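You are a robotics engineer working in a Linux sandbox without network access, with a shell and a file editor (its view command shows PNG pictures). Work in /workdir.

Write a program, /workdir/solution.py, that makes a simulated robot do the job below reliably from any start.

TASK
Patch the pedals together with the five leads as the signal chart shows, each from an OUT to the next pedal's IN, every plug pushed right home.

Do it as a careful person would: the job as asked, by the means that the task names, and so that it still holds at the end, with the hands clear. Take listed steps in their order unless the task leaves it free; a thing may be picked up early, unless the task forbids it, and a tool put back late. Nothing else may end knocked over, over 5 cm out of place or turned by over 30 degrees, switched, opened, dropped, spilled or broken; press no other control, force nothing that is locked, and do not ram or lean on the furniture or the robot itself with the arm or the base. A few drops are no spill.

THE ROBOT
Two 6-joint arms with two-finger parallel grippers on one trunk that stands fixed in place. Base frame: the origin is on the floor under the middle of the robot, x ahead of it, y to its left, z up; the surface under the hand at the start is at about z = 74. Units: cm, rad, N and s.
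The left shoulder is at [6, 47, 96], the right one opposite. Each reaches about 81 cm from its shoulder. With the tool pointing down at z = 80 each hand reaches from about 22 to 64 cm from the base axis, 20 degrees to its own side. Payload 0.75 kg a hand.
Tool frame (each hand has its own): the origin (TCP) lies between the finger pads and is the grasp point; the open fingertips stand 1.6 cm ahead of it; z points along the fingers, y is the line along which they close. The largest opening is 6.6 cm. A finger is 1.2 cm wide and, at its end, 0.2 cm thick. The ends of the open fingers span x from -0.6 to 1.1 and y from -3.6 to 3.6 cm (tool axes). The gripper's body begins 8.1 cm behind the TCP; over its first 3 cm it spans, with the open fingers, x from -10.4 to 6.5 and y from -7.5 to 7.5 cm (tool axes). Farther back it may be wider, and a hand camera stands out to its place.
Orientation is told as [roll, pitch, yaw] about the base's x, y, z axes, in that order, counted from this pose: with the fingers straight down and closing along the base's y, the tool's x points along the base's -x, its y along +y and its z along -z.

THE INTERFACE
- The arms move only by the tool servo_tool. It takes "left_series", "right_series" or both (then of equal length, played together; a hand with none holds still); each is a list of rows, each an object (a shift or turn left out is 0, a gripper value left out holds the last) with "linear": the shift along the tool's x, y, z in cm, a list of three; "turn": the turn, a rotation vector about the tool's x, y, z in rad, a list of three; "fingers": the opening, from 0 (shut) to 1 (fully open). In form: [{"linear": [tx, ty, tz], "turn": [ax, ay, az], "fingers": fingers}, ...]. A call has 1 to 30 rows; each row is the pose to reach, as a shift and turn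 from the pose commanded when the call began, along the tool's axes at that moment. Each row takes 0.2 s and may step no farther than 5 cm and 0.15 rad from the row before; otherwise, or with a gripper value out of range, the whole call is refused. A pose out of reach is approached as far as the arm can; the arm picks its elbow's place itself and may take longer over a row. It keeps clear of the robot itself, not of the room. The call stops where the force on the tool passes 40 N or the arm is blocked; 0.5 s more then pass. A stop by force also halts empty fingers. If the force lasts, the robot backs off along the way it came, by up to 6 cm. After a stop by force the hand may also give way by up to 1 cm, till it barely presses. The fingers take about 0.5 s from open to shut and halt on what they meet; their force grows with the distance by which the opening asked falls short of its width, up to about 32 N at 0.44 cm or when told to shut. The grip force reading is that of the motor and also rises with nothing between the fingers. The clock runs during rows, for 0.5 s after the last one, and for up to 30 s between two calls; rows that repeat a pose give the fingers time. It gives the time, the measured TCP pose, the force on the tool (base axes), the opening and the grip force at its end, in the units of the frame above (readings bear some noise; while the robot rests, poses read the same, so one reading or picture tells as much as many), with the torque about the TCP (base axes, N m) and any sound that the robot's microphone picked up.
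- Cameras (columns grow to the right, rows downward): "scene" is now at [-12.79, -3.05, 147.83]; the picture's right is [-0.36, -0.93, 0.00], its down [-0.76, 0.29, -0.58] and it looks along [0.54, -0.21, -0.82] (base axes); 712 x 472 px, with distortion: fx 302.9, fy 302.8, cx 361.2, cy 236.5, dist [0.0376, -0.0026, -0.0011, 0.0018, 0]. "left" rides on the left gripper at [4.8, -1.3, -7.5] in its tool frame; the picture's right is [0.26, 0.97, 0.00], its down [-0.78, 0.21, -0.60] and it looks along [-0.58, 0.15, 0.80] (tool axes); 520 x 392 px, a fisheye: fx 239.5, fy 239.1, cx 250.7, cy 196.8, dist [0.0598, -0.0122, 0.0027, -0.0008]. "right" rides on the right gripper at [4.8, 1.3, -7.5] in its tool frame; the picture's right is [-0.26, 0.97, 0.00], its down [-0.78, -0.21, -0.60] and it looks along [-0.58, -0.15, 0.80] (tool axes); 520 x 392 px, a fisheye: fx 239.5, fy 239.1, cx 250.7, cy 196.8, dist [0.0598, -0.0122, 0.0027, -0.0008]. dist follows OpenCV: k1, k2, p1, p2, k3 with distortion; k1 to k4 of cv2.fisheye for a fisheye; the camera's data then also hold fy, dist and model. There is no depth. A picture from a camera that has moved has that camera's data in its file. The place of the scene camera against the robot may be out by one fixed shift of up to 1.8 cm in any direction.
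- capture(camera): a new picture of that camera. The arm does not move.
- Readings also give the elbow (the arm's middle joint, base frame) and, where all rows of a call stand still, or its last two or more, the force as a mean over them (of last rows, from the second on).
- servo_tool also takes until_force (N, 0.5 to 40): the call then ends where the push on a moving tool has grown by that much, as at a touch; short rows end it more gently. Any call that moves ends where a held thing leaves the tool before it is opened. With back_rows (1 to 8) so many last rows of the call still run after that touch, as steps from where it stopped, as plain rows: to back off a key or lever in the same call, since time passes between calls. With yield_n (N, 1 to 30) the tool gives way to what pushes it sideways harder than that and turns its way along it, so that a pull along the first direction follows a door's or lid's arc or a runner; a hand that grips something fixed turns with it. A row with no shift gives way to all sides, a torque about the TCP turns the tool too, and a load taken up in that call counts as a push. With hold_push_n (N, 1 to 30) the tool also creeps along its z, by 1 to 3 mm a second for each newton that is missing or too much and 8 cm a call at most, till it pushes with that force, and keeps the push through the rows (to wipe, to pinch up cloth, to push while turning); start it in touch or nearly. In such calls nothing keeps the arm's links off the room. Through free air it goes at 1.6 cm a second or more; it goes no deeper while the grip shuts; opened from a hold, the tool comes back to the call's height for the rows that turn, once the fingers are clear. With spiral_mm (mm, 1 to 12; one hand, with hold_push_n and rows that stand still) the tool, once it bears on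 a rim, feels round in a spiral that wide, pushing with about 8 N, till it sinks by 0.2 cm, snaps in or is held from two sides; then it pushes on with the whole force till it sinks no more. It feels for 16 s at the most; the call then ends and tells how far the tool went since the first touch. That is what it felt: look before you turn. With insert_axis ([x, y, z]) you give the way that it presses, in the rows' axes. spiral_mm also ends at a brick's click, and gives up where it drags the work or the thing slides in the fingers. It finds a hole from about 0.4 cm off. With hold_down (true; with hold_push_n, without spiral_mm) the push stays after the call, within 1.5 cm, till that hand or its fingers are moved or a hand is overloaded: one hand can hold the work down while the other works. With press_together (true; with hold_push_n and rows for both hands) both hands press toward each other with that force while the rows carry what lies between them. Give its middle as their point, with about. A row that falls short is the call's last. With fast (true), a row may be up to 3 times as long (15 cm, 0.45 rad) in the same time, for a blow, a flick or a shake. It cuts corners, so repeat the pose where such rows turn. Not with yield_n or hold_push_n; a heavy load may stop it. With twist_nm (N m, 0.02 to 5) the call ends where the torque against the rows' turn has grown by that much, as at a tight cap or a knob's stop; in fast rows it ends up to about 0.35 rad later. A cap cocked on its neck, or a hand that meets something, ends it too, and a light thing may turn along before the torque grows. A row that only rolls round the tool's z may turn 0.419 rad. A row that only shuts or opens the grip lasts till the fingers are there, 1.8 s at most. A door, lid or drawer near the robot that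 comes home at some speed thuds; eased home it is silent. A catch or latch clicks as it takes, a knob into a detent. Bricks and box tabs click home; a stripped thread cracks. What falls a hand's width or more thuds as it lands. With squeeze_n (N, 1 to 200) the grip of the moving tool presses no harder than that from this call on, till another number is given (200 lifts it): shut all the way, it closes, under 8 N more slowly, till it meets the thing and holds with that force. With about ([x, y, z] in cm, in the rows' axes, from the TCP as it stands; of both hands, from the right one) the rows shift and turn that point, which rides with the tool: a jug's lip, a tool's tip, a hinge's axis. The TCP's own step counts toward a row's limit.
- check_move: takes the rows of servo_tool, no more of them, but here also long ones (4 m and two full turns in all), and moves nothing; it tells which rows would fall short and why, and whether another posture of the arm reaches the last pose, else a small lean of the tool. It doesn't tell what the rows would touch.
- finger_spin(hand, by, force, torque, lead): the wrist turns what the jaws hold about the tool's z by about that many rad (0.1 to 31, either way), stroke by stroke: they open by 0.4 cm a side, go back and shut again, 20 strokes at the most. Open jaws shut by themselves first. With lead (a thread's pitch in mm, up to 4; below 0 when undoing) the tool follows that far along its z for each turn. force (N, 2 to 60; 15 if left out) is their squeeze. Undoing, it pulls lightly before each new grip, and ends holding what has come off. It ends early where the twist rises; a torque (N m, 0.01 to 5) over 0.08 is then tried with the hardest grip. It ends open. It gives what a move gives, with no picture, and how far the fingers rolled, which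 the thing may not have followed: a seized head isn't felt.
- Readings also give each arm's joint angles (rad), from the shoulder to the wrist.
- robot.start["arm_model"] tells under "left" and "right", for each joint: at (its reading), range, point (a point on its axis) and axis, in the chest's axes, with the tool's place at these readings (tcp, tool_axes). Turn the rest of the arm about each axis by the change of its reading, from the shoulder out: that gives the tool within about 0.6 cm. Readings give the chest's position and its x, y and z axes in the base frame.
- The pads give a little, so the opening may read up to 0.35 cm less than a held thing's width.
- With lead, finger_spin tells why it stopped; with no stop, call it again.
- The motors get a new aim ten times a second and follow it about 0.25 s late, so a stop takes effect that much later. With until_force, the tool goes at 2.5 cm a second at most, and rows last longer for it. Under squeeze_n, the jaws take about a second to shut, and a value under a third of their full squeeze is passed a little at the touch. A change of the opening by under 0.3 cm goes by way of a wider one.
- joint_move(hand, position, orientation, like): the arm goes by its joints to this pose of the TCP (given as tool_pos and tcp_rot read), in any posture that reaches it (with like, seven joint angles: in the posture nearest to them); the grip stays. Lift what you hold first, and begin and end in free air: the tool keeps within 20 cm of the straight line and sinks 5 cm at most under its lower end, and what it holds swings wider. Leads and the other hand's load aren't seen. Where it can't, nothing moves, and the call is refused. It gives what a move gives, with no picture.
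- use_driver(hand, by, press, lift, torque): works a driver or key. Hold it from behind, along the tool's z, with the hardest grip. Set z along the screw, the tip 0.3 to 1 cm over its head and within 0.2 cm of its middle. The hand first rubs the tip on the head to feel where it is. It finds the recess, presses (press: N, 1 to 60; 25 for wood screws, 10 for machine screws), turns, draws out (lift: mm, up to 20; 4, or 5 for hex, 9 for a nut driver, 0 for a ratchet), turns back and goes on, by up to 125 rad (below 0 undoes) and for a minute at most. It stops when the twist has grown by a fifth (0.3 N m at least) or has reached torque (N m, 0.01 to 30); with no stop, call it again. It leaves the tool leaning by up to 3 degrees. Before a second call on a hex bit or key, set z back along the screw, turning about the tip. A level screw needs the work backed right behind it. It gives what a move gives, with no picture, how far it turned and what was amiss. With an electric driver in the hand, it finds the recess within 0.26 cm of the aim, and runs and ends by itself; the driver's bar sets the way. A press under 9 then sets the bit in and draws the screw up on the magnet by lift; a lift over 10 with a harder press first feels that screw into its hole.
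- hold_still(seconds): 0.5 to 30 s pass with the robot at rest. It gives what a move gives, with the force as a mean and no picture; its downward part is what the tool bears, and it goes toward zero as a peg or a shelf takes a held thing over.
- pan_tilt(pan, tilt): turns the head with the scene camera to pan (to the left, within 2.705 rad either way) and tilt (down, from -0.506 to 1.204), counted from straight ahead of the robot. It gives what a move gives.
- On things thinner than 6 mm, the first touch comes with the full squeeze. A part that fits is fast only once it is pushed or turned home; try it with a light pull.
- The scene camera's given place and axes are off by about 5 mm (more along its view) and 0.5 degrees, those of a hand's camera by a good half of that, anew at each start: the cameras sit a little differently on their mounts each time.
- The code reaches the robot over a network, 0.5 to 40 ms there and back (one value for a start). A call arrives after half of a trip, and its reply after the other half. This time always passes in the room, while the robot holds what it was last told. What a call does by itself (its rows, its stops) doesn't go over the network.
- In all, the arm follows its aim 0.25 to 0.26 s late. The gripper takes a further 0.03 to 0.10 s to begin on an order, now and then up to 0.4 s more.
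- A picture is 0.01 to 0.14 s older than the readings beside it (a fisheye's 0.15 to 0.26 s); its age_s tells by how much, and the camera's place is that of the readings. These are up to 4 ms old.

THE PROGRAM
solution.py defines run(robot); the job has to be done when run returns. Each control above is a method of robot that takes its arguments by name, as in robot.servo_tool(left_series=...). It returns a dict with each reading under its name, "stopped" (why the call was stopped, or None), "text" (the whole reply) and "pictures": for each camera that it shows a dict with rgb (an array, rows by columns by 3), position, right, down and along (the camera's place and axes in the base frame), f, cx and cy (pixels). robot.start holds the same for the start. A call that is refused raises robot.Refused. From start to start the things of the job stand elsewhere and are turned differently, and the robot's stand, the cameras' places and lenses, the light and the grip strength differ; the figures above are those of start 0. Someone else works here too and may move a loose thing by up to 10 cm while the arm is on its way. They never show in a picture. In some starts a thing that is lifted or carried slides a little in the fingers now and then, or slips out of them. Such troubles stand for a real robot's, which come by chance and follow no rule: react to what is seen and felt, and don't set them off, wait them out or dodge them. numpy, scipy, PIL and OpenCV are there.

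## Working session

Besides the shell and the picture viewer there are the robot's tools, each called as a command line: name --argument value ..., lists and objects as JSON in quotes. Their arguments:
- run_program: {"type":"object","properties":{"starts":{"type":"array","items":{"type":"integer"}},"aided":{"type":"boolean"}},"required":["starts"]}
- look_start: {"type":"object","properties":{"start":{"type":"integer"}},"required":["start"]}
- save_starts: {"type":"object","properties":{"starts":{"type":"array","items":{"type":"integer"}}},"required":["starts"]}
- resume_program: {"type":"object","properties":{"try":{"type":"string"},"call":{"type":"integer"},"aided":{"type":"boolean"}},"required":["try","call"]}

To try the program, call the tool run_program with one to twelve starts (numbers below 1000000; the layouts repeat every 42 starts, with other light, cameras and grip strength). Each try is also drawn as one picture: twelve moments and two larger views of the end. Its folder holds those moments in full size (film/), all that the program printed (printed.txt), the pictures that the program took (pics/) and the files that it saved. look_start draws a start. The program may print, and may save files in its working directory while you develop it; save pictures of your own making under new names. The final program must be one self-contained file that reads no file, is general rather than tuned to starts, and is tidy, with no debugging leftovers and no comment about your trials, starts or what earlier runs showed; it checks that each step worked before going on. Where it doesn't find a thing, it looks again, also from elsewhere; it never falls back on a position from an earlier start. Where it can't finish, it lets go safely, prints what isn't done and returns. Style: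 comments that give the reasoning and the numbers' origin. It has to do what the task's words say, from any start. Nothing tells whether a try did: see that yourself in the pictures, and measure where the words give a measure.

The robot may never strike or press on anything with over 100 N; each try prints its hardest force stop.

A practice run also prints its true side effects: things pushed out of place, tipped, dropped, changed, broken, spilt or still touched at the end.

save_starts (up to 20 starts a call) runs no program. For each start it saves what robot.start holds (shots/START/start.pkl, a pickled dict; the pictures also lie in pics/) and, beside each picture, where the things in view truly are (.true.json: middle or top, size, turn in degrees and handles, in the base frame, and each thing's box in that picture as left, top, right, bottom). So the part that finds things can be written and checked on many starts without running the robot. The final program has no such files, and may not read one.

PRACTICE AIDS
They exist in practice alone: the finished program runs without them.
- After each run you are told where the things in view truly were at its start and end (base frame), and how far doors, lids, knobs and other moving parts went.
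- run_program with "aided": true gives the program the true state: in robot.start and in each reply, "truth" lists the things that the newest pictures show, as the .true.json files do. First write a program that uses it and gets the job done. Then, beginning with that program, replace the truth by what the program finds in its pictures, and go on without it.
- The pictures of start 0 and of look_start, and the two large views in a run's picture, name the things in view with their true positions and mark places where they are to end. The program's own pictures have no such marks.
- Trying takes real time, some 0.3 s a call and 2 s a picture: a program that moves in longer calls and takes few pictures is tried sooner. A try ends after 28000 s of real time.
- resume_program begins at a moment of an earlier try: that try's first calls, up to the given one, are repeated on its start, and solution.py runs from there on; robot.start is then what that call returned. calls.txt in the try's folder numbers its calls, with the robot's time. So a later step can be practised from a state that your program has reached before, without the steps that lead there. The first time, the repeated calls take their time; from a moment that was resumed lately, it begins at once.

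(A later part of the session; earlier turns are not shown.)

```bash
cd /workdir && wc -l src/*.py && cat src/a_head.py src/b_vision.py
```

```text
   77 src/a_head.py
  465 src/b_vision.py
  237 src/c_arm.py
  103 src/d_plan.py
  539 src/e_job.py
 1421 total
"""Patch six pedals together with five leads, in the order that the signal chart shows.

The head camera reads the chart and finds the board and the plugs. Each arm is then calibrated on the
jacks, since its true pose is some degrees off its readings. Plug by plug: grip the barrel where it
lies (the table sets it level), line it up with the jack in the hand's camera, push till it snaps home,
let go and check it. Units are cm, rad and N; names that end in _deg are degrees.
"""
import contextlib
import functools
import itertools

import cv2
import numpy as np
from scipy.optimize import least_squares, linear_sum_assignment
from scipy.spatial.transform import Rotation

UP = np.array([0., 0., 1.])
TABLE_Z = 74.
FULL_OPENING = 6.6

# The plug, along its axis from its middle: 7 long, of which 3 go into the jack.
PLUG_RADIUS = .65
TIP = 3.5
HOME_DEPTH = 3.
GRIP = -1.5  # on the barrel, with the fingers clear of the pedal when the plug is home

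# The board: six pedals in a row, with IN on the left and OUT on the right of the face toward the robot.
PEDAL_PITCH = 9.2
JACK_SIDE = 1.8
JACK_HEIGHT = 4.6
BOARD_DEPTH = 11.8
BOARD_LENGTH = 57.

# Paints in middling light. Only their ratios count, so that exposure and colour cast drop out.
WOOD, METAL, RUBBER = (77, 61, 47), (205, 200, 190), (36, 34, 32)
LEADS = {'red': (160, 58, 50), 'yellow': (180, 147, 50), 'blue': (55, 84, 138),
         'white': (190, 185, 170), 'green': (54, 114, 68)}
PEDALS = {'TUNER': (125, 120, 102), 'FUZZ': (122, 34, 26), 'CHORUS': (31, 59, 94),
          'DRIVE': (132, 95, 12), 'REVERB': (66, 44, 80), 'ECHO': (34, 72, 40)}
RING, HOLE = (88, 79, 69), (26, 24, 20)


class Trouble(Exception):
    """A step did not work; the text tells what was seen or felt."""


# ---------------------------------------------------------------- geometry

def turned(vector):
    return cv2.Rodrigues(np.asarray(vector, float))[0]


def turn_of(matrix):
    return Rotation.from_matrix(matrix).as_rotvec()


def ahead(heading):
    """The level unit vector at this heading (or one for each of several headings)."""
    return np.stack([np.cos(heading), np.sin(heading), 0 * np.asarray(heading)], -1)


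def leftward(heading):
    return ahead(np.asarray(heading) + np.pi / 2)


def wrapped(angle):
    return (angle + np.pi) % (2 * np.pi) - np.pi


def span(low, high, step):
    """Evenly spaced values from low to high, about one step apart."""
    return np.linspace(low, high, int(round(abs(high - low) / step)) + 1)


def grid(*axes):
    return np.array(list(itertools.product(*axes)), float)


# ---------------------------------------------------------------- pictures and template matching

def tint(rgb):
    """Red against green, blue against yellow, and brightness, all as logarithms.

    Light then only adds a constant. Brightness gets less weight, as shadows and glare upset it, and
    the 8 levels added keep the grain of dark pixels down.
    """
    r, g, b = np.moveaxis(np.log(np.asarray(rgb, np.float32) + 8), -1, 0)
    return np.stack([r - g, b - (r + g) / 2, .2 * (r + g + b)], -1)


class View:
    """A picture with its camera's pose. The fourth channel is 1 where the room can be seen."""

    def __init__(self, picture):
        self.lens = picture
        self.eye = np.array(picture['position'], float)
        self.axes = np.array([picture['right'], picture['down'], picture['along']], float).T
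        rows, columns = np.indices(picture['rgb'].shape[:2])
        lit = np.hypot(columns - picture['cx'], rows - picture['cy']) < 1.17 * picture['f']  # a fisheye's circle
        self.image = np.dstack([tint(picture['rgb']), lit | (picture['model'] != 'fisheye')]).astype(np.float32)

    def project(self, points, eye=None, axes=None):
        eye, axes = (self.eye, self.axes) if eye is None else (eye, axes)
        x, y, z = np.moveaxis((points - eye) @ axes, -1, 0)
        k = self.lens['dist']
        if self.lens['model'] == 'fisheye':
            radius = np.hypot(x, y) + 1e-9
            angle = np.arctan2(radius, z)
            a2 = angle * angle
            scale = angle * (1 + a2 * (k[0] + a2 * (k[1] + a2 * (k[2] + a2 * k[3])))) / radius
            x, y = x * scale, y * scale
        else:
            x, y = x / np.maximum(z, 1), y / np.maximum(z, 1)
            r2 = x * x + y * y
            scale = 1 + r2 * (k[0] + r2 * (k[1] + r2 * k[4]))
            x, y = (x * scale + 2 * k[2] * x * y + k[3] * (r2 + 2 * x * x),
                    y * scale + 2 * k[3] * x * y + k[2] * (r2 + 2 * y * y))
        return np.stack([x * self.lens['f'] + self.lens['cx'], y * self.lens['fy'] + self.lens['cy']], -1)

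    def sample(self, points):
        """The picture at a two-dimensional array of points of the room."""
        return cv2.remap(self.image, self.project(points).astype(np.float32), None, cv2.INTER_LINEAR)

    def silhouette(self, corners):
        """The pixels that the convex body with these corners covers. Its edges bend in the picture."""
        share = np.linspace(0, 1, 6)[:, None, None, None]
        edges = share * corners[:, None] + (1 - share) * corners[None]
        outline = cv2.convexHull(np.rint(8 * self.project(edges.reshape(-1, 3))).astype(np.int32))
        return cv2.fillConvexPoly(np.zeros(self.image.shape[:2], np.uint8), outline, 1, shift=3)

    def hide(self, corners):
        self.image[self.silhouette(corners) > 0, 3] = 0


def likeness(seen, template, weight=1.):
    """Correlation (at most 1) of each row of samples with the template, over what can be seen.

    The floors under the variances make faint or mostly hidden matches score low.
    """
    weight = np.broadcast_to(weight, template.shape[:1]).astype(np.float32)
    w = seen[..., 3] * weight / weight.sum()
    share = w.sum(1, keepdims=True) + 1e-6
    weighted = seen[..., :3] * w[..., None]
    sum_seen, sum_template = weighted.sum(1), w @ template
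    both = weighted.reshape(len(w), -1) @ template.ravel() - (sum_seen * sum_template / share).sum(1)
    spread = np.einsum('mnc,mnc->m', weighted, seen[..., :3]) - (sum_seen ** 2 / share).sum(1)
    own = w @ (template ** 2).sum(1) - (sum_template ** 2 / share).sum(1)
    return both / np.sqrt((spread + .004) * (own + .1 * template.var(0).sum()))


def climb(score, starts, steps, halvings=3):
    """The best of some starting poses, bettered by a pattern search: (pose, its score)."""
    starts = np.atleast_2d(starts)
    values = np.concatenate([score(part) for part in np.array_split(starts, len(starts) // 500 + 1)])
    best, value = starts[values.argmax()], values.max()
    pattern = grid(*[(0, -step, step) if step else (0,) for step in steps])
    for _ in range(4 * halvings):
        values = score(best + pattern)
        best, value = best + pattern[values.argmax()], values.max()
        if values.argmax() == 0:
            pattern, halvings = pattern / 2, halvings - 1
            if not halvings:
                break
    return best, float(value)


def laid(poses, points):
    """Points given as (ahead, left, up), put down at each of the poses (x, y, z, heading)."""
    poses = np.atleast_2d(poses)
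    frames = np.stack([ahead(poses[:, 3]), leftward(poses[:, 3]), np.tile(UP, (len(poses), 1))], 1)
    return poses[:, None, :3] + points @ frames


def cells(low, high, step):
    """Where to draw a template from low to high: three times as finely as it is sampled."""
    count = 3 * int(round((high - low) / step))
    return low + (np.arange(count) + .5) * (high - low) / count


def thinned(drawn):
    return drawn[1::3, 1::3].reshape(-1, drawn.shape[-1]).astype(np.float32)


def as_seen(drawn, pixel):
    """The tints of a drawing as a camera gives them: it blurs colour more than brightness.

    pixel is the size of one of the camera's pixels in cells of the drawing.
    """
    tints = tint(cv2.GaussianBlur(drawn, None, max(.7 * pixel, 1), borderType=cv2.BORDER_REPLICATE))
    tints[..., :2] = cv2.GaussianBlur(tints, None, 1.2 * pixel, borderType=cv2.BORDER_REPLICATE)[..., :2]
    return thinned(tints)


def paint_map(tints, paint, ground):
    """How much each pixel is of this paint rather than of the ground, from 0 to 1."""
    wanted, seen = tint(paint) - tint(WOOD), tints[..., :3] - ground
    weights = np.array([1, 1, 1.5 if np.hypot(*tint(paint)[:2]) < .25 else .1], np.float32)
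    wanted, seen = wanted * weights, seen * weights
    along = seen @ wanted / (wanted @ wanted)
    aside = np.linalg.norm(seen - along[..., None] * wanted, axis=-1) / np.linalg.norm(wanted)
    return np.clip(1.8 * along - 2 * aside, 0, 1)


# ---------------------------------------------------------------- plugs

def plug_template(eye, pose, lead, step):
    """Sample points on the level plane through a plug's axis, and the tints that the eye sees there."""
    parts = ((.5, TIP, .32, METAL), (-.1, .5, PLUG_RADIUS, METAL), (-3.5, -.1, PLUG_RADIUS, LEADS[lead]),
             (-4.5, -3.5, .42, RUBBER), (-7, -4.5, .23, LEADS[lead]))
    along, aside = np.meshgrid(cells(-5.8, 4.8, step), cells(-1.25, 1.25, step))
    offset = eye - pose[:3]
    eye_along, eye_aside = offset @ ahead(pose[3]), offset @ leftward(pose[3])
    drawn = np.tile(np.float32(WOOD), along.shape + (1,))
    for height in span(-.6, .6, .1):
        at = along + (eye_along - along) * height / offset[2]
        radius = np.hypot(aside + (eye_aside - aside) * height / offset[2], height)
        for back, front, limit, paint in parts:
            drawn[(at > back) & (at <= front) & (radius < limit)] = paint
    return thinned(np.dstack([along, aside, 0 * along])), as_seen(drawn, 3 * np.linalg.norm(offset) / 270 / step)


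def match_plug(view, lead, pose, reach, swing, step, fine):
    """The plug of this lead within reach and swing of the pose: (pose, score)."""
    points, template = plug_template(view.eye, pose, lead, step)
    shifts = span(-reach, reach, .4)
    starts = pose + grid(shifts, shifts, [0], span(-swing, swing, .15))
    pose, _ = climb(lambda poses: likeness(view.sample(laid(poses, points)), template),
                    starts, (.2, .2, 0, .06), 2)
    points, template = plug_template(view.eye, pose, lead, fine)
    return climb(lambda poses: likeness(view.sample(laid(poses, points)), template), pose, (.1, .1, 0, .03))


def match_bent(view, lead, pose, starts, steps, front=np.inf):
    """A plug off the table, near a level pose: ((ahead, left, up, swing, nod), score).

    It swings and nods about the place where it is gripped. What lies beyond front is left out.
    """
    points, template = plug_template(view.eye, pose, lead, .1)
    points, template = points[points[:, 0] < front], template[points[:, 0] < front]
    lever = (points[:, 0] - GRIP)[:, None]

    def score(changes):
        moved = points + changes[:, None, :3] + lever * np.c_[0 * changes[:, 0], changes[:, 3:]][:, None]
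        return likeness(view.sample(laid(pose, moved)), template)

    return climb(score, starts, steps)


def plug_corners(pose, front=TIP):
    """Two boxes, around a plug's barrel and around its shaft."""
    return [laid(pose, grid(ends, (-half, half), (-half, half)))[0]
            for ends, half in (((-4.5, .5), .62), ((.5, front), .33))]


def find_plugs(view, lead, low, high, count=2):
    """Likely plugs of a lead on the table between two corners, best first, as (pose, score)."""
    step = .25
    x, y = np.meshgrid(span(low[0], high[0], step), span(low[1], high[1], step))
    seen = view.sample(np.dstack([x, y, np.full(x.shape, TABLE_Z + PLUG_RADIUS)]))
    # The table's own tint varies with the light, so it is taken from the 8 cm around each place.
    levels = np.clip((seen[::2, ::2, :3] - tint(WOOD)) * 80 + 128, 0, 255).astype(np.uint8)
    ground = cv2.resize((cv2.medianBlur(levels, 17) - np.float32(128)) / 80 + tint(WOOD), x.shape[::-1])
    paint = paint_map(seen, LEADS[lead], ground) * seen[..., 3]
    blobs = cv2.GaussianBlur(paint, None, 2.5) - cv2.GaussianBlur(paint, None, 8)
    found = []
    for _ in range(count + 4):
        peak = np.unravel_index(blobs.argmax(), blobs.shape)
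        if blobs[peak] < .08:
            break
        blobs[np.hypot(x - x[peak], y - y[peak]) < 1.8] = 0
        # The blob is the barrel, whose middle lies 1.8 behind the plug's.
        headings = span(-np.pi, np.pi, .17)[1:]
        barrel = np.array([x[peak], y[peak], TABLE_Z + PLUG_RADIUS])
        points, template = plug_template(barrel + np.linalg.norm(view.eye - barrel) * UP, np.r_[barrel, 0], lead, .35)
        starts = np.vstack([np.c_[barrel + a * ahead(headings) + b * leftward(headings), headings]
                            for a, b in grid(span(.4, 3.2, .7), (-.35, 0, .35))])
        pose, _ = climb(lambda poses: likeness(view.sample(laid(poses, points)), template),
                        starts, (.2, .2, 0, .08), 1)
        # Shaft and cable look alike from afar, so try it the other way round as well.
        reverse = np.r_[pose[:3] - 3.2 * ahead(pose[3]), wrapped(pose[3] + np.pi)]
        found += [match_plug(view, lead, pose, 0, 0, .3, .2), match_plug(view, lead, reverse, .4, 0, .3, .2)]
    found.sort(key=lambda match: -match[1])
    kept = []
    for pose, score in found:
        barrel = pose[:3] - 1.8 * ahead(pose[3])
        if all(np.linalg.norm(barrel - other[:3] + 1.8 * ahead(other[3])) > 1.3 for other, _ in kept):
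            kept.append((pose, score))
    return kept


def free_grip(view, pose, failed):
    """Where on a plug's barrel, and how wide open, the fingertips come down on the bare table.

    Returns (place along the plug, opening, area of other plugs and cables that is still in the way).
    """
    along, aside = np.meshgrid(span(-5, 1, .1), span(-3, 3, .1))
    points = np.dstack([along, aside, 0 * along])
    seen = view.sample(laid(pose, points.reshape(-1, 3)).reshape(points.shape))
    ground = np.median(seen[(np.abs(aside) > .8) & (seen[..., 3] > 0), :3], 0)
    busy = np.max([paint_map(seen, paint, ground) for paint in LEADS.values()], 0) * seen[..., 3] > .5
    choices = []
    for place, opening in grid((GRIP + .3, GRIP, GRIP - .4, GRIP - .8, GRIP - 1.2), (2.5, 2, 1.6)):
        under = (np.abs(along - place) < .9) & (np.abs(aside) > .85) & (np.abs(aside) < opening / 2 + .5)
        area = .01 * np.sum(busy & under)
        choices.append((area + .05 * abs(place - GRIP) - .06 * opening + .2 * failed.count(place), place, opening, area))
    return min(choices)[1:]


# ---------------------------------------------------------------- the board and the chart

class Board:
    """The row of pedals. Its pose is that of the middle of the line of jacks, facing into them.

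    Jack 2k is the IN and jack 2k + 1 the OUT of the k-th pedal from the left.
    """

    def __init__(self, pose, pedals):
        self.pose, self.pedals = np.array(pose, float), pedals

    @staticmethod
    def offset(jack):
        return (2.5 - jack // 2) * PEDAL_PITCH + JACK_SIDE * (1 - 2 * (jack % 2))

    def jack(self, jack):
        return self.pose[:3] + self.offset(jack) * leftward(self.pose[3])

    def local(self, points):
        """Points as (past the jacks, to the left, above them)."""
        return (points - self.pose[:3]) @ np.array([ahead(self.pose[3]), leftward(self.pose[3]), UP]).T

    def corners(self, margin=0.):
        half = BOARD_LENGTH / 2 + margin
        box = grid((-margin, BOARD_DEPTH + margin), (-half, half), (-JACK_HEIGHT, 3.2))
        return laid(self.pose, box)[0]

    def plug(self, jack, depth=HOME_DEPTH):
        """The pose of a plug that is this deep in a jack."""
        return np.r_[self.jack(jack) + (depth - TIP) * ahead(self.pose[3]), self.pose[3]]

    def name(self, jack):
        return f"{self.pedals[jack // 2]} {('IN', 'OUT')[jack % 2]}"


def match_board(view, board):
    """The board near a rough pose, as the head camera sees its pedals' faces and tops: (board, score)."""
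    points, paints = [], []
    outline = [(.2, b, b > -.9) for b in span(-2.1, 2.7, .6)] + [(a, 3.1, True) for a in span(1, 10, 1.5)]
    for (depth, height, painted), aside in itertools.product(outline, span(-27.6, 27.6, .4)):
        pedal = int(np.clip(3 - aside / PEDAL_PITCH, 0, 5))
        inside = abs(aside - (2.5 - pedal) * PEDAL_PITCH) < 3.4
        points.append((depth, aside, height))
        paints.append(PEDALS[board.pedals[pedal]] if painted and inside else RUBBER)
    points, template = np.array(points), tint(paints)
    shifts = span(-3, 3, 1.5)
    pose, score = climb(lambda poses: likeness(view.sample(laid(poses, points)), template),
                        board.pose + grid(shifts, shifts, [0], span(-.09, .09, .06)), (.5, .5, .8, .016), 4)
    return Board(pose, board.pedals), score


def follow_board(view, board, first_view, first_board, reach):
    """Where the pedals' tops have got to since the first picture: (board, score). No lead hides them."""
    points = grid(span(-.2, BOARD_DEPTH, .6), span(-BOARD_LENGTH / 2, BOARD_LENGTH / 2, .6), [3.1])
    template = first_view.sample(laid(first_board.pose, points))[0, :, :3]
    shifts = span(-reach, reach, 1.5)
    pose, score = climb(lambda poses: likeness(view.sample(laid(poses, points)), template),
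                        board.pose + grid(shifts, shifts, [0], span(-reach, reach, 2) * .03), (.5, .5, 0, .016), 5)
    return Board(pose, board.pedals), score


def find_board(view):
    """Search the table for six painted tops in a row, and tell the pedals by their paint: (board, score)."""
    step, best = .46, (-np.inf,)
    pitch = round(PEDAL_PITCH / step)
    along, aside = np.meshgrid(span(-22, 22, step), np.arange(130, -131, -1) * step, indexing='ij')
    for heading in span(-.4, .4, .05):
        origin = np.array([52, 0, TABLE_Z + JACK_HEIGHT, heading])
        points = np.dstack([along, aside, np.full(along.shape, 3.1)])
        seen = view.sample(laid(origin, points.reshape(-1, 3)).reshape(points.shape))
        ground = np.median(seen[:along.shape[0] // 3, 60:-60, :3], (0, 1))
        fits = []
        for paint in PEDALS.values():
            painted = paint_map(seen, paint, ground) * seen[..., 3]
            top = cv2.blur(painted, (13, 28))
            fits.append(top - np.maximum(np.roll(top, pitch, 1), np.roll(top, -pitch, 1)) * .7)
        slots = np.stack([np.array(fits)[..., k * pitch:along.shape[1] - (5 - k) * pitch] for k in range(6)])
        total = slots.max(1).sum(0) + slots.max(0).sum(0)
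        row, column = np.unravel_index(total.argmax(), total.shape)
        if total[row, column] > best[0]:
            middle = laid(origin, np.array([[along[row, 0] - 4, aside[0, column] - 2.5 * PEDAL_PITCH, 0]]))
            best = total[row, column], np.r_[middle[0, 0], heading], slots[..., row, column]
    order = linear_sum_assignment(-best[2])[1]
    return match_board(view, Board(best[1], [list(PEDALS)[k] for k in order]))


def read_chart(view, board):
    """The pedals in the chart's order, or None if it can't be made out.

    The chart stands behind the board. It has two rows of three boxes, to be read like text, each in
    its pedal's paint; the white pedal's box is bare paper, so it is the one left over.
    """
    view.hide(board.corners(.5))
    step = .4
    height, aside = np.meshgrid(span(30, -8, step), span(38, -38, step), indexing='ij')
    points = np.dstack([np.full(height.shape, 23.), aside, height])
    seen = view.sample(laid(board.pose, points.reshape(-1, 3)).reshape(points.shape))
    ground = tint(PEDALS['TUNER'])
    paper = (np.linalg.norm(seen[..., :2] - ground[:2], axis=-1) < .2) * seen[..., 3]
    boxes = {}
    for name, paint in PEDALS.items():
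        wanted = (tint(paint) - ground)[:2]
        if not wanted.any():
            continue
        along = (seen[..., :2] - ground[:2]) @ wanted / (wanted @ wanted)
        off = np.linalg.norm(seen[..., :2] - ground[:2] - along[..., None] * wanted, axis=-1)
        painted = np.clip(2 * along - 5 * off / np.linalg.norm(wanted), 0, 1) * seen[..., 3]
        # A box is about 11 by 8 and has paper around it, unlike a bench top of the same paint.
        fit = cv2.blur(painted, (25, 17)) - 1.5 * cv2.blur(painted, (55, 41))
        fit *= cv2.blur(paper.astype(np.float32), (55, 41)) > .25
        peak = np.unravel_index(fit.argmax(), fit.shape)
        if fit[peak] < .15:
            return None
        boxes[name] = np.array([-height[peak], -aside[peak]])
    places = np.array(list(boxes.values()))
    size = np.ptp(places, axis=0)
    places = (places - places.min(0)) / np.maximum(size, 1) * (1, 2)
    slots = (np.rint(places) @ (3, 1)).astype(int).tolist()
    if len(set(slots)) < 5 or np.abs(places - np.rint(places)).max() > .35 or size[0] < 6:
        return None
    bare = next(name for name in PEDALS if name not in boxes)
    return [dict(zip(slots, boxes)).get(slot, bare) for slot in range(6)]


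def face_template(eye, board, pedal, low, high, step):
    """Points between two corners (left, up) of a pedal's face, from its middle, and their tints."""
    name = board.pedals[pedal]
    eye = board.local(eye) - (0, (2.5 - pedal) * PEDAL_PITCH, 0)
    aside, height = np.meshgrid(cells(low[0], high[0], step), cells(low[1], high[1], step))

    def behind(depth):
        return aside + (eye[1] - aside) * depth / eye[0], height + (eye[2] - height) * depth / eye[0]

    # The samples lie in the plane of the rings, which stand 0.2 proud of the face.
    a, b = behind(.2)
    paint = np.float32(PEDALS[name])
    ink = np.float32(RUBBER if name in ('TUNER', 'DRIVE') else PEDALS['TUNER'])
    cover = .35 * (np.abs(a) < .32 * len(name)) * (np.abs(b - 2.2) < .37)
    for label, middle, half in (('IN', JACK_SIDE, .43), ('OUT', -JACK_SIDE, .92)):
        letters = cv2.putText(np.zeros((60, 140), np.uint8), label, (10, 50), cv2.FONT_HERSHEY_SIMPLEX, 1.5, 255, 7)
        left, top, width, tall = cv2.boundingRect(letters)
        where = np.dstack([left + width * (middle + half - a) / (2 * half), top + tall * (1.63 - b) / .63])
        cover = cover + cv2.remap(letters, where.astype(np.float32), None, cv2.INTER_LINEAR) / 255
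    drawn = (paint + cover[..., None] * (ink - paint)).astype(np.float32)
    drawn[(np.abs(a) > 3.35) | (b < -.9)] = HOLE
    for depth in (.2, .1, 0):
        a, b = behind(depth)
        drawn[np.hypot(np.abs(a) - JACK_SIDE, b) < .7] = RING
    drawn[np.hypot(np.abs(aside) - JACK_SIDE, height) < .32] = HOLE
    points = np.dstack([0 * aside, aside + (2.5 - pedal) * PEDAL_PITCH, height])
    return thinned(points), as_seen(drawn, 3 * np.linalg.norm(eye) / 240 / step)


def match_face(view, board, pedal, low, high, step, start, reach):
    """The shift (left, up) at which a part of a pedal's face fits best: (shift, score)."""
    points, template = face_template(view.eye, board, pedal, low, high, step)

    def score(shifts):
        return likeness(view.sample(laid(board.pose, points + np.c_[0 * shifts[:, 0], shifts][:, None])), template)

    shifts = span(-reach, reach, 1.7 * step)
    return climb(score, start + grid(shifts, shifts), (step, step), 4)


def find_jacks(view, board, reach, filled=()):
    """The jacks in a hand's picture, within reach of where they should be: {jack: (pixel, its doubt)}.

    A free jack is told by its ring, a filled one less exactly by the whole face of its pedal.
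    """
    found = {}
    for pedal in range(6):
        sight = (board.jack(2 * pedal) + board.jack(2 * pedal + 1)) / 2 - view.eye
        distance = np.linalg.norm(sight)
        if min(sight @ ahead(board.pose[3]), sight @ view.axes[:, 2]) < .5 * distance or distance > 32:
            continue
        shift, score = match_face(view, board, pedal, (-3.9, -1.6), (3.9, 2.8), .25, np.zeros(2), reach)
        for jack, middle in ((2 * pedal, JACK_SIDE), (2 * pedal + 1, -JACK_SIDE)):
            if jack in filled and score > .6:
                found[jack] = view.project(board.jack(jack) + shift @ (leftward(board.pose[3]), UP)), 3.
            elif jack not in filled and score > .45:
                fine, fit = match_face(view, board, pedal, (middle - 1.3, -1.1), (middle + 1.3, 1.8), .1, shift, .35)
                ring = board.jack(jack) + fine @ (leftward(board.pose[3]), UP)
                around = ring + grid((-.4, .4), (-.4, .4), (-.4, .4))
                if fit > .6 and view.sample(around[None])[..., 3].mean() > .7:
                    found[jack] = view.project(ring), .7
    return found


def fit_board(view, board, rings):
    """The board, slid on the table so that its jacks fall on the rings that were found."""
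    def moved(change):
        return Board(board.pose + (change[0], change[1], 0, change[2]), board.pedals)

    def misses(change):
        seen = [(view.project(moved(change).jack(jack)) - pixel) / doubt for jack, (pixel, doubt) in rings.items()]
        return np.r_[np.ravel(seen), change / (2, 2, .02)]

    return moved(least_squares(misses, np.zeros(3), loss='soft_l1').x)


# ---------------------------------------------------------------- the fingers

# Cuts through a finger as its camera sees it, in tool axes: z, from x to x, and from y to y beyond the pad.
FINGER = ((1.7, -.15, .75, 0, .17), (-2.5, -1.55, 1.5, .43, 2.35), (-4.3, -2.2, 2.65, .68, 2.5),
          (-7.9, -2.95, 1.65, .78, 2.8))


def finger_pieces(opening, side):
    cuts = [[(x, side * (opening / 2 + y), z) for x in (front, back) for y in (inner, outer)]
            for z, front, back, inner, outer in FINGER]
    return [np.array(lower + upper) for lower, upper in zip(cuts, cuts[1:])]


def camera_shift(views, openings):
    """How far a hand's camera truly sits from its given place, or None if the fingertips don't show.

    The two views, in tool axes, differ only in the opening, so their difference shows four fingertips.
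    """
    change = cv2.GaussianBlur(views[0].image - views[1].image, None, .8)
    change = np.tanh(np.linalg.norm(change, axis=-1) / .15)
    view, tips, seen = views[0], [], []
    for opening, side in itertools.product(openings, (1, -1)):
        tips.append((FINGER[0][2], side * opening / 2, FINGER[0][0]))
        pixel = view.project(np.array(tips[-1]))
        u, v = np.rint(pixel).astype(int)
        wedge = cv2.GaussianBlur(np.float32(view.silhouette(finger_pieces(opening, side)[0])), None, 1)
        fit = cv2.matchTemplate(change[v - 42:v + 52, u - 52:u + 52], wedge[v - 12:v + 22, u - 22:u + 22],
                                cv2.TM_CCOEFF_NORMED)
        seen.append(pixel + cv2.minMaxLoc(cv2.resize(fit, None, fx=4, fy=4, interpolation=cv2.INTER_CUBIC))[3]
                    / np.array(4) - 30.375)
    result = least_squares(lambda shift: (view.project(np.array(tips) - shift) - seen).ravel(), np.zeros(3))
    say('fingers', result.x, result.fun.round(1))  #D
    return result.x if np.abs(result.fun).max() < 3.5 else None
```

```bash
cd /workdir && cat src/c_arm.py src/d_plan.py
```

```text
# ---------------------------------------------------------------- the arms

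DOWN = np.diag([-1., 1., -1.])


def attitude(pitch, heading=0., roll=0.):
    """Tool axes with the fingers leaning ahead by pitch, rolled about the level line at that heading."""
    return turned(heading * UP) @ turned([roll, 0, 0]) @ turned([0, -pitch, 0]) @ DOWN


class Arm:
    """One arm, moved in the frame of the head camera's pictures.

    The motors read the joints a little wrong, and each joint stops short of its command by its friction.
    The first is calibrated once; the second is learnt from every free move and added to the commands.
    """
    JOINTS = [0, 1, 3, 4, 5, 6]  # the third of the seven readings is a joint that this arm does not have
    LEVERS = np.array([1, 1, 1, 20, 20, 20.])  # weighs turns against shifts: the tool is 20 cm from the wrist
    STIFFNESS = np.array([150, 150, 230, 60, 60, 30.])  # N m / rad, from the sag under known pushes
    FRICTION = np.array([2.5, 17, 6.5, 4, 4, 3.5]) / 1000  # rad by which a joint trails its command

    def __init__(self, job, name):
        self.job, self.name, self.side = job, name, 1 if name == 'left' else -1
        model, chest = job.reply['arm_model'][name], np.array(job.reply['chest position'], float)
        self.zero, self.limits = np.array(model['at'])[self.JOINTS], np.array(model['range'])[self.JOINTS]
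        self.pivots = np.array(model['point'])[self.JOINTS] + chest
        self.shafts = np.array(model['axis'])[self.JOINTS]
        self.shafts /= np.linalg.norm(self.shafts, axis=1, keepdims=True)
        self.tool = np.array(model['tcp']) + chest, Rotation.from_matrix(np.array(model['tool_axes']).T).as_matrix()
        self.joint_error, self.base_error = np.zeros(6), np.zeros(3)
        (place, axes), camera = self.reading(), View(job.reply['pictures'][name])
        self.mount = (camera.eye - place) @ axes, axes.T @ camera.axes
        self.camera_shift, self.camera_turn = np.zeros(3), np.zeros(3)
        # Per joint: the middle and the half width of the band in which friction holds it, with covariance.
        self.band = np.c_[[.001, -.014, -.004, -.001, -.001, .002], self.FRICTION]
        self.band_doubt = np.array([np.diag([.003, .2 * width]) ** 2 for width in self.FRICTION])
        self.command = self.reading()[0] + .45 * UP, attitude(0)
        self.touch_height = .6  # the lowest, against the calibration, that the fingertips have met the table

    def get(self, key):
        return self.job.reply[f'{self.name}_{key}']

    def reading(self):
        axes = Rotation.from_euler('xyz', self.get('tcp_rot')).as_matrix() @ DOWN
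        return np.array(self.get('tool_pos'), float), axes

    def forward(self, joints):
        """The tool's place and axes at these joint angles, and their Jacobian."""
        axes, shift, pivots, shafts = np.eye(3), np.zeros(3), [], []
        for pivot, shaft, angle in zip(self.pivots, self.shafts, joints - self.zero):
            pivots.append(axes @ pivot + shift)
            shafts.append(axes @ shaft)
            axes = axes @ turned(shaft * angle)
            shift = pivots[-1] - axes @ pivot
        place = axes @ self.tool[0] + shift
        return place, axes @ self.tool[1], np.vstack([np.cross(shafts, place - pivots).T, np.array(shafts).T])

    def inverse(self, place, axes, joints):
        """The joint angles near the given ones that come closest to a pose, and the cm that are missing."""
        for _ in range(40):
            now, now_axes, jacobian = self.forward(joints)
            error = self.LEVERS * np.r_[place - now, turn_of(axes @ now_axes.T)]
            jacobian = self.LEVERS[:, None] * jacobian
            if np.linalg.norm(error) < 1e-4:
                break
            step = np.linalg.solve(jacobian.T @ jacobian + .05 * np.eye(6), jacobian.T @ error)
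            joints = np.clip(joints + step * min(1, .4 / np.abs(step).max()), *self.limits.T)
        return joints, np.linalg.norm(error)

    def joints(self):
        return self.inverse(*self.reading(), np.array(self.get('joint angles'))[self.JOINTS])[0]

    def pose(self, joints=None):
        """Where the tool truly is, by the calibration."""
        place, axes, _ = self.forward((self.joints() if joints is None else joints) + self.joint_error)
        return place + self.base_error, axes

    def joints_for(self, place, axes, near):
        return self.inverse(place - self.base_error, axes, near + self.joint_error)[0] - self.joint_error

    def camera(self, joints):
        place, axes = self.pose(joints)
        return place + axes @ (self.mount[0] + self.camera_shift), axes @ turned(self.camera_turn) @ self.mount[1]

    def view(self, picture):
        """A picture just taken by this hand, set at the camera's true pose and with the fingers masked."""
        view = View(picture)
        view.joints, (place, axes) = self.joints(), self.pose()
        view.eye, view.axes = self.camera(view.joints)
        for side in (1, -1):
            for piece in finger_pieces(self.get('opening') - .06, side):
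                view.hide(place + piece @ axes.T)
        return view

    def calibrate(self, sightings):
        """Fit the arm's errors to (view, points of the room, their pixels); returns the typical miss in pixels.

        Each error is weighed against its likely size: the light wrist joints are the least true.
        """
        likely = np.r_[.015, .012, .012, .03, .03, .05, 1.5, 1.5, 1., .004, .004, .004]

        def misses(errors):
            self.joint_error, self.base_error, self.camera_turn = np.split(errors * likely, (6, 9))
            return np.concatenate([(view.project(points, *self.camera(view.joints)) - pixels).ravel()
                                   for view, points, pixels in sightings])

        def robust(errors):
            miss = misses(errors) / .7
            return np.r_[miss / (1 + (miss / 2) ** 2) ** .25, errors]

        best = least_squares(robust, np.r_[self.joint_error, self.base_error, self.camera_turn] / likely).x
        return np.percentile(np.abs(misses(best)), 75)

    def strain(self, place, axes, easy):
        """A cost for a pose: the arm rubs hard as it nears straight (60.6 from shoulder to wrist), and its
        wrist turns wildly as the tool lines up with the forearm."""
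        stretch = np.linalg.norm(place - self.base_error - 20 * axes[:, 2] - self.pivots[1])
        if stretch > 59.5:
            return 100 + stretch
        joints, missing = self.inverse(place - self.base_error, axes, self.zero)
        return .1 * max(stretch - easy, 0) ** 2 + 100 * max(.4 - joints[4], 0) ** 2 + 100 * (missing > .1)

    def bands(self, joints):
        """The friction bands in this posture. The shoulder sags and rubs more the farther the wrist is out."""
        place, axes, _ = self.forward(joints)
        out = np.linalg.norm((place - 20 * axes[:, 2] - self.pivots[1])[:2]) - 40
        return self.band + np.outer([0, out, 0, 0, 0, 0], (-.00048, .0004))

    def play(self, commands, opening=None):
        """Send commanded poses as rows, with more put between them where a step is over a row's limit."""
        poses, (last, last_axes) = [], self.command
        for place, axes in commands:
            turn = turn_of(axes @ last_axes.T)
            count = int(max(np.linalg.norm(place - last) / 4.8, np.linalg.norm(turn) / .14)) + 1
            poses += [(last + (place - last) * k / count, turned(turn * k / count) @ last_axes)
                      for k in range(1, count + 1)]
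            last, last_axes = place, axes
        for first in range(0, len(poses), 30):
            origin, frame = self.command
            rows = [{'linear': ((place - origin) @ frame).tolist(), 'turn': turn_of(frame.T @ axes).tolist()}
                    for place, axes in poses[first:first + 30]]
            if opening is not None:
                rows[0]['fingers'] = min(opening / FULL_OPENING, 1.)
            reply = self.job.call('servo_tool', **{f'{self.name}_series': rows})
            self.command = poses[first:first + 30][-1]
            if reply['stopped'] or 'commanded pose is now' in reply['text']:
                self.command = self.reading()
            if reply['stopped']:
                break
        return reply

    def fingers(self, opening):
        return self.play([self.command] * 4, opening)

    def go(self, place, axes=None, via=(), speed=3., opening=None, free=True):
        """Move along straight lines through the poses in via, at speed cm a row, easing out at the end.

        A free move is one that should touch nothing.
        """
        start = self.joints()
        last, last_axes = self.pose(start)
        axes = last_axes if axes is None else axes
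        path, legs = [], list(via) + [(np.asarray(place, float), axes)]
        self.band_doubt += np.diag([1.5e-4, .5e-4]) ** 2 * (4 + np.sum((legs[-1][0] - last) ** 2))
        for number, (goal, goal_axes) in enumerate(legs, 1):
            turn = turn_of(goal_axes @ last_axes.T)
            length = max(np.linalg.norm(goal - last), 30 * np.linalg.norm(turn), 1e-6)
            left = [0.]
            while left[-1] < length:
                left.append(left[-1] + (min(speed, .2 + .8 * left[-1]) if number == len(legs) else speed))
            for share in 1 - np.array(left[-2::-1]) / left[-1]:
                path.append((last + (goal - last) * share, turned(turn * share) @ last_axes))
            last, last_axes = goal, goal_axes

        # A joint that has to move is commanded to the near edge of its band, less the doubt about that
        # edge: falling short is put right by a small push more, whereas going back costs the whole band.
        joints, since, commands = start, start.copy(), []
        aim, way, travel = self.inverse(*self.command, start)[0], np.zeros(6), np.zeros(6)
        for pose in path:
            joints = self.joints_for(*pose, joints)
            bands = self.bands(joints)
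            for j in np.flatnonzero(np.abs(joints - since) > np.array([.6, .6, .8, 1.5, 1.5, 3]) / 1000):
                change = joints[j] - since[j]
                travel[j] = abs(change) + (travel[j] if change * way[j] > 0 else 0)
                way[j], since[j] = np.sign(change), joints[j]
                edge = np.array([1, way[j]])
                aim[j] = joints[j] + edge @ bands[j] - .4 * way[j] * np.sqrt(edge @ self.band_doubt[j] @ edge)
            commands.append(self.forward(aim)[:2])
        reply = self.play(commands + commands[-1:], opening)
        if free and reply['stopped']:
            raise Trouble(f"the {self.name} arm was stopped: {reply['stopped']}")
        if free:
            end = self.joints()
            # Where two wrist axes nearly line up, the readings hardly tell their angles apart.
            noise = .02 * np.linalg.norm(np.linalg.pinv(self.LEVERS[:, None] * self.forward(end)[2], 1e-4), axis=1)
            for j in np.flatnonzero(way):
                direct = abs(travel[j] - abs(since[j] - start[j])) < 1e-4
                if direct or travel[j] > .015:
                    stuck = direct and way[j] * (end[j] - start[j]) < .0004
                    surprise = aim[j] - end[j] + .002 * way[j] * stuck - bands[j] @ (1, way[j])
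                    if not stuck or surprise * way[j] > 0:
                        self.learn(j, way[j], surprise, noise[j])
        say(self.name, 'to', np.round(place, 1), 'err', (self.pose()[0] - place).round(2), 'rot', np.degrees(turn_of(self.pose()[1] @ axes.T)).round(1), 'dq', ((self.joints() - joints) * 1e3).round(0), 'way', way.astype(int), 'c', (self.band[:, 0] * 1e3).round(0), 'w', (self.band[:, 1] * 1e3).round(0), 'F', np.round(self.get('force')), reply['stopped'] or '')  #D
        return reply

    def learn(self, joint, way, surprise, noise):
        """One Kalman step for a joint's friction band, from how much more it trailed than was expected."""
        edge, doubt = np.array([1, way]), self.band_doubt[joint]
        gain = doubt @ edge / (edge @ doubt @ edge + noise ** 2)
        self.band[joint] += gain * surprise
        self.band[joint, 1] = np.clip(self.band[joint, 1], .5 * self.FRICTION[joint], 1.8 * self.FRICTION[joint])
        doubt -= np.outer(gain, edge @ doubt)

    def pressing(self, place, axes, way, force, at):
        """The command for a pose reached along way, with a force borne at an offset from the tool."""
        joints = self.joints_for(place, axes, self.joints())
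        jacobian, bands = self.forward(joints)[2], self.bands(joints)
        ways = np.clip(np.linalg.solve(jacobian, np.r_[way, 0, 0, 0]) / .002, -1, 1)
        give = jacobian.T @ np.r_[force, np.cross(at, force)] / 100 / self.STIFFNESS
        return self.forward(joints + bands[:, 0] + ways * bands[:, 1] + give)[:2]

    def press(self, place, axes, way, force=0., at=np.zeros(3)):
        """Glide toward a pose along way, with so much more force than it takes to move freely."""
        (last, last_axes), (goal, goal_axes) = self.command, self.pressing(place, axes, way, force * way, at)
        turn = turn_of(goal_axes @ last_axes.T)
        return self.play([(last + (goal - last) * k, turned(turn * k) @ last_axes) for k in (.35, .7, 1, 1)])

    def relax(self):
        """Take the strain off whatever the tool touches, by commanding the middle of every band."""
        joints = self.joints()
        return self.play([self.forward(joints + self.bands(joints)[:, 0])[:2]] * 2)

    def holding(self):
        """Whether the fingers are shut on a barrel: 1.3 thick, less what the pads give."""
        return .9 < self.get('opening') < 1.38


# ---------------------------------------------------------------- planning

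def body(pose):
    """Points along a plug, seen from above."""
    return pose[:2] + np.outer(span(-3, 3, 1), ahead(pose[3])[:2])


def outline(poses):
    """Points on a lead's plugs and, roughly, on its cable, whose 30 cm make a loop 13 deep behind them."""
    first, second = (pose[:2] - 4.5 * ahead(pose[3])[:2] for pose in (poses[0], poses[-1]))
    pulls = (first + .3 * (second - first) - 17 * ahead(poses[0][3])[:2],
             second + .3 * (first - second) - 17 * ahead(poses[-1][3])[:2])
    t = span(0, 1, .025)[:, None]
    loop = (1 - t) ** 3 * first + 3 * t * (1 - t) * ((1 - t) * pulls[0] + t * pulls[1]) + t ** 3 * second
    return np.vstack([loop] + [body(pose) for pose in poses])


def hindrance(points, pose, room):
    """From 0 to about room: how far these points come into the room that fingers need around a plug."""
    return max(room - np.linalg.norm(points[:, None] - body(pose), axis=-1).min(), 0) ** 2 / room


def splay(apart):
    """How far a loose plug turns away from the other of its lead when they are this far apart."""
    return np.sign(apart) * np.interp(abs(apart), (5, 8, 11, 15), (0, .25, .7, .9))


def landing(board, jack, pose):
    """Where the second plug of a lead gets to from this pose while the first is put into a jack.

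    The cable is a springy U. If the first plug moves away sideways, it opens into a V and the second
    stays back, at most 14.5 to the side. If not, the U shoves the second plug up to the board.
    """
    depth, left, height = board.local(pose[:3]) - (0, board.offset(jack), 0)
    apart = np.sign(left) * np.interp(abs(left), (0, 5, 7, 12, 18), (1, 8, 10.5, 12, 14.5))
    depth = np.interp(abs(left), (5, 7, 12, 18), (-4, *[min(.6 * depth - 2.3, -5)] * 2, -9.5))
    place = laid(board.pose, np.array([[depth, board.offset(jack) + apart, height]]))[0, 0]
    return np.r_[place, board.pose[3] + splay(apart)]


def plan(board, links, done, plugs, failures):
    """Which plug of which untouched lead goes into which jack next: (lead, pose, jack).

    Any lead fits any link, so all orders are weighed by how free each plug will lie when its turn
    comes: of the leads still on the table, and of the finished ones that hang over it.
    """
    hanging = {link: outline([board.plug(jack) for jack in link]) for link in links}
    lying = {lead: outline(poses) for lead, poses in plugs.items()}

    @functools.cache
    def costs(lead, plug, link, jack):
        """The cost of this start in itself, and what each other lead and each other link adds to it."""
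        first, second = plugs[lead][plug], plugs[lead][plug - 1]
        left, other_left = (board.local(pose[:3])[1] - board.offset(jack) for pose in (first, second))
        landed = landing(board, jack, second)
        crossed = other_left * (board.offset(sum(link) - jack) - board.offset(jack)) < 0
        twisted = other_left * (second[:3] - first[:3]) @ leftward(first[3]) <= 0
        own = .003 * left ** 2 + .2 * np.clip(9 - abs(other_left), 0, 5) ** 2 + 3 * crossed + 3 * twisted
        dragged = [second + (landed - second) * share for share in (.33, .67)]

        def added(points, room):
            return (hindrance(points, first, room) + hindrance(points, landed, room + .5)
                    + .4 * max(hindrance(points, pose, room) for pose in dragged))

        return own + failures(lead, first), {**{other: added(lying[other], 2.5) for other in lying},
                                             **{other: added(hanging[other], 3.5) for other in links}}

    @functools.cache
    def best(leads, hung):
        choices = []
        for lead, link in itertools.product(leads, set(links) - hung):
            rest = best(leads - {lead}, hung | {link})[0]
            for plug, jack in itertools.product(range(len(plugs[lead])), link):
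                own, added = costs(lead, plug, link, jack)
                choices.append((rest + own + sum(added[other] for other in (leads - {lead}) | hung), lead, plug, jack))
        return min(choices, default=(0.,))

    cost, lead, plug, jack = best(frozenset(plugs), frozenset(done))
    say('plan', round(cost, 1), lead, plug, jack, 'landing', landing(board, jack, plugs[lead][plug - 1]))  #D
    return lead, plugs[lead][plug], jack


# The platform that the arms stand on, and points on the outside of a hand (tool axes).
PLATFORM = np.array([[-30, -70, 60], [18., 70, 83]])
HAND = np.vstack([grid((-10.4, -3, 6.5), (-2.5, 2.5), (-8.1, -11)), grid((-3, 3), (-7.5, -4, 4, 7.5), (-8.1, -11))]
                 + [(piece[:4] + share * (piece[4:] - piece[:4]))
                    for side in (1, -1) for piece in finger_pieces(2.8, side) for share in (0, .25, .5, .75)])


def clearance(points, low, high):
    """The least distance of the points from a box, negative inside."""
    outside = np.maximum(low - points, points - high)
    return np.min(np.linalg.norm(np.maximum(outside, 0), axis=1) + np.minimum(outside.max(1), 0))


def grip_place(pose, axes, opening=0., along=GRIP):
    """Where the tool stands with its pads on a plug's barrel and its lowest fingertip level with its underside."""
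    tips = grid((-.15, 1.05), (-opening / 2, opening / 2), [1.6]) @ axes.T
    height = pose[2] - PLUG_RADIUS - tips[:, 2].min()
    # The pads meet the barrel at the height of its axis, 0.45 to the camera's side of the tool's z.
    pad = axes @ (.45, 0, 0) + axes[:, 2] * (pose[2] - height - .45 * axes[2, 0]) / axes[2, 2]
    return pose[:3] + along * ahead(pose[3]) - pad
```

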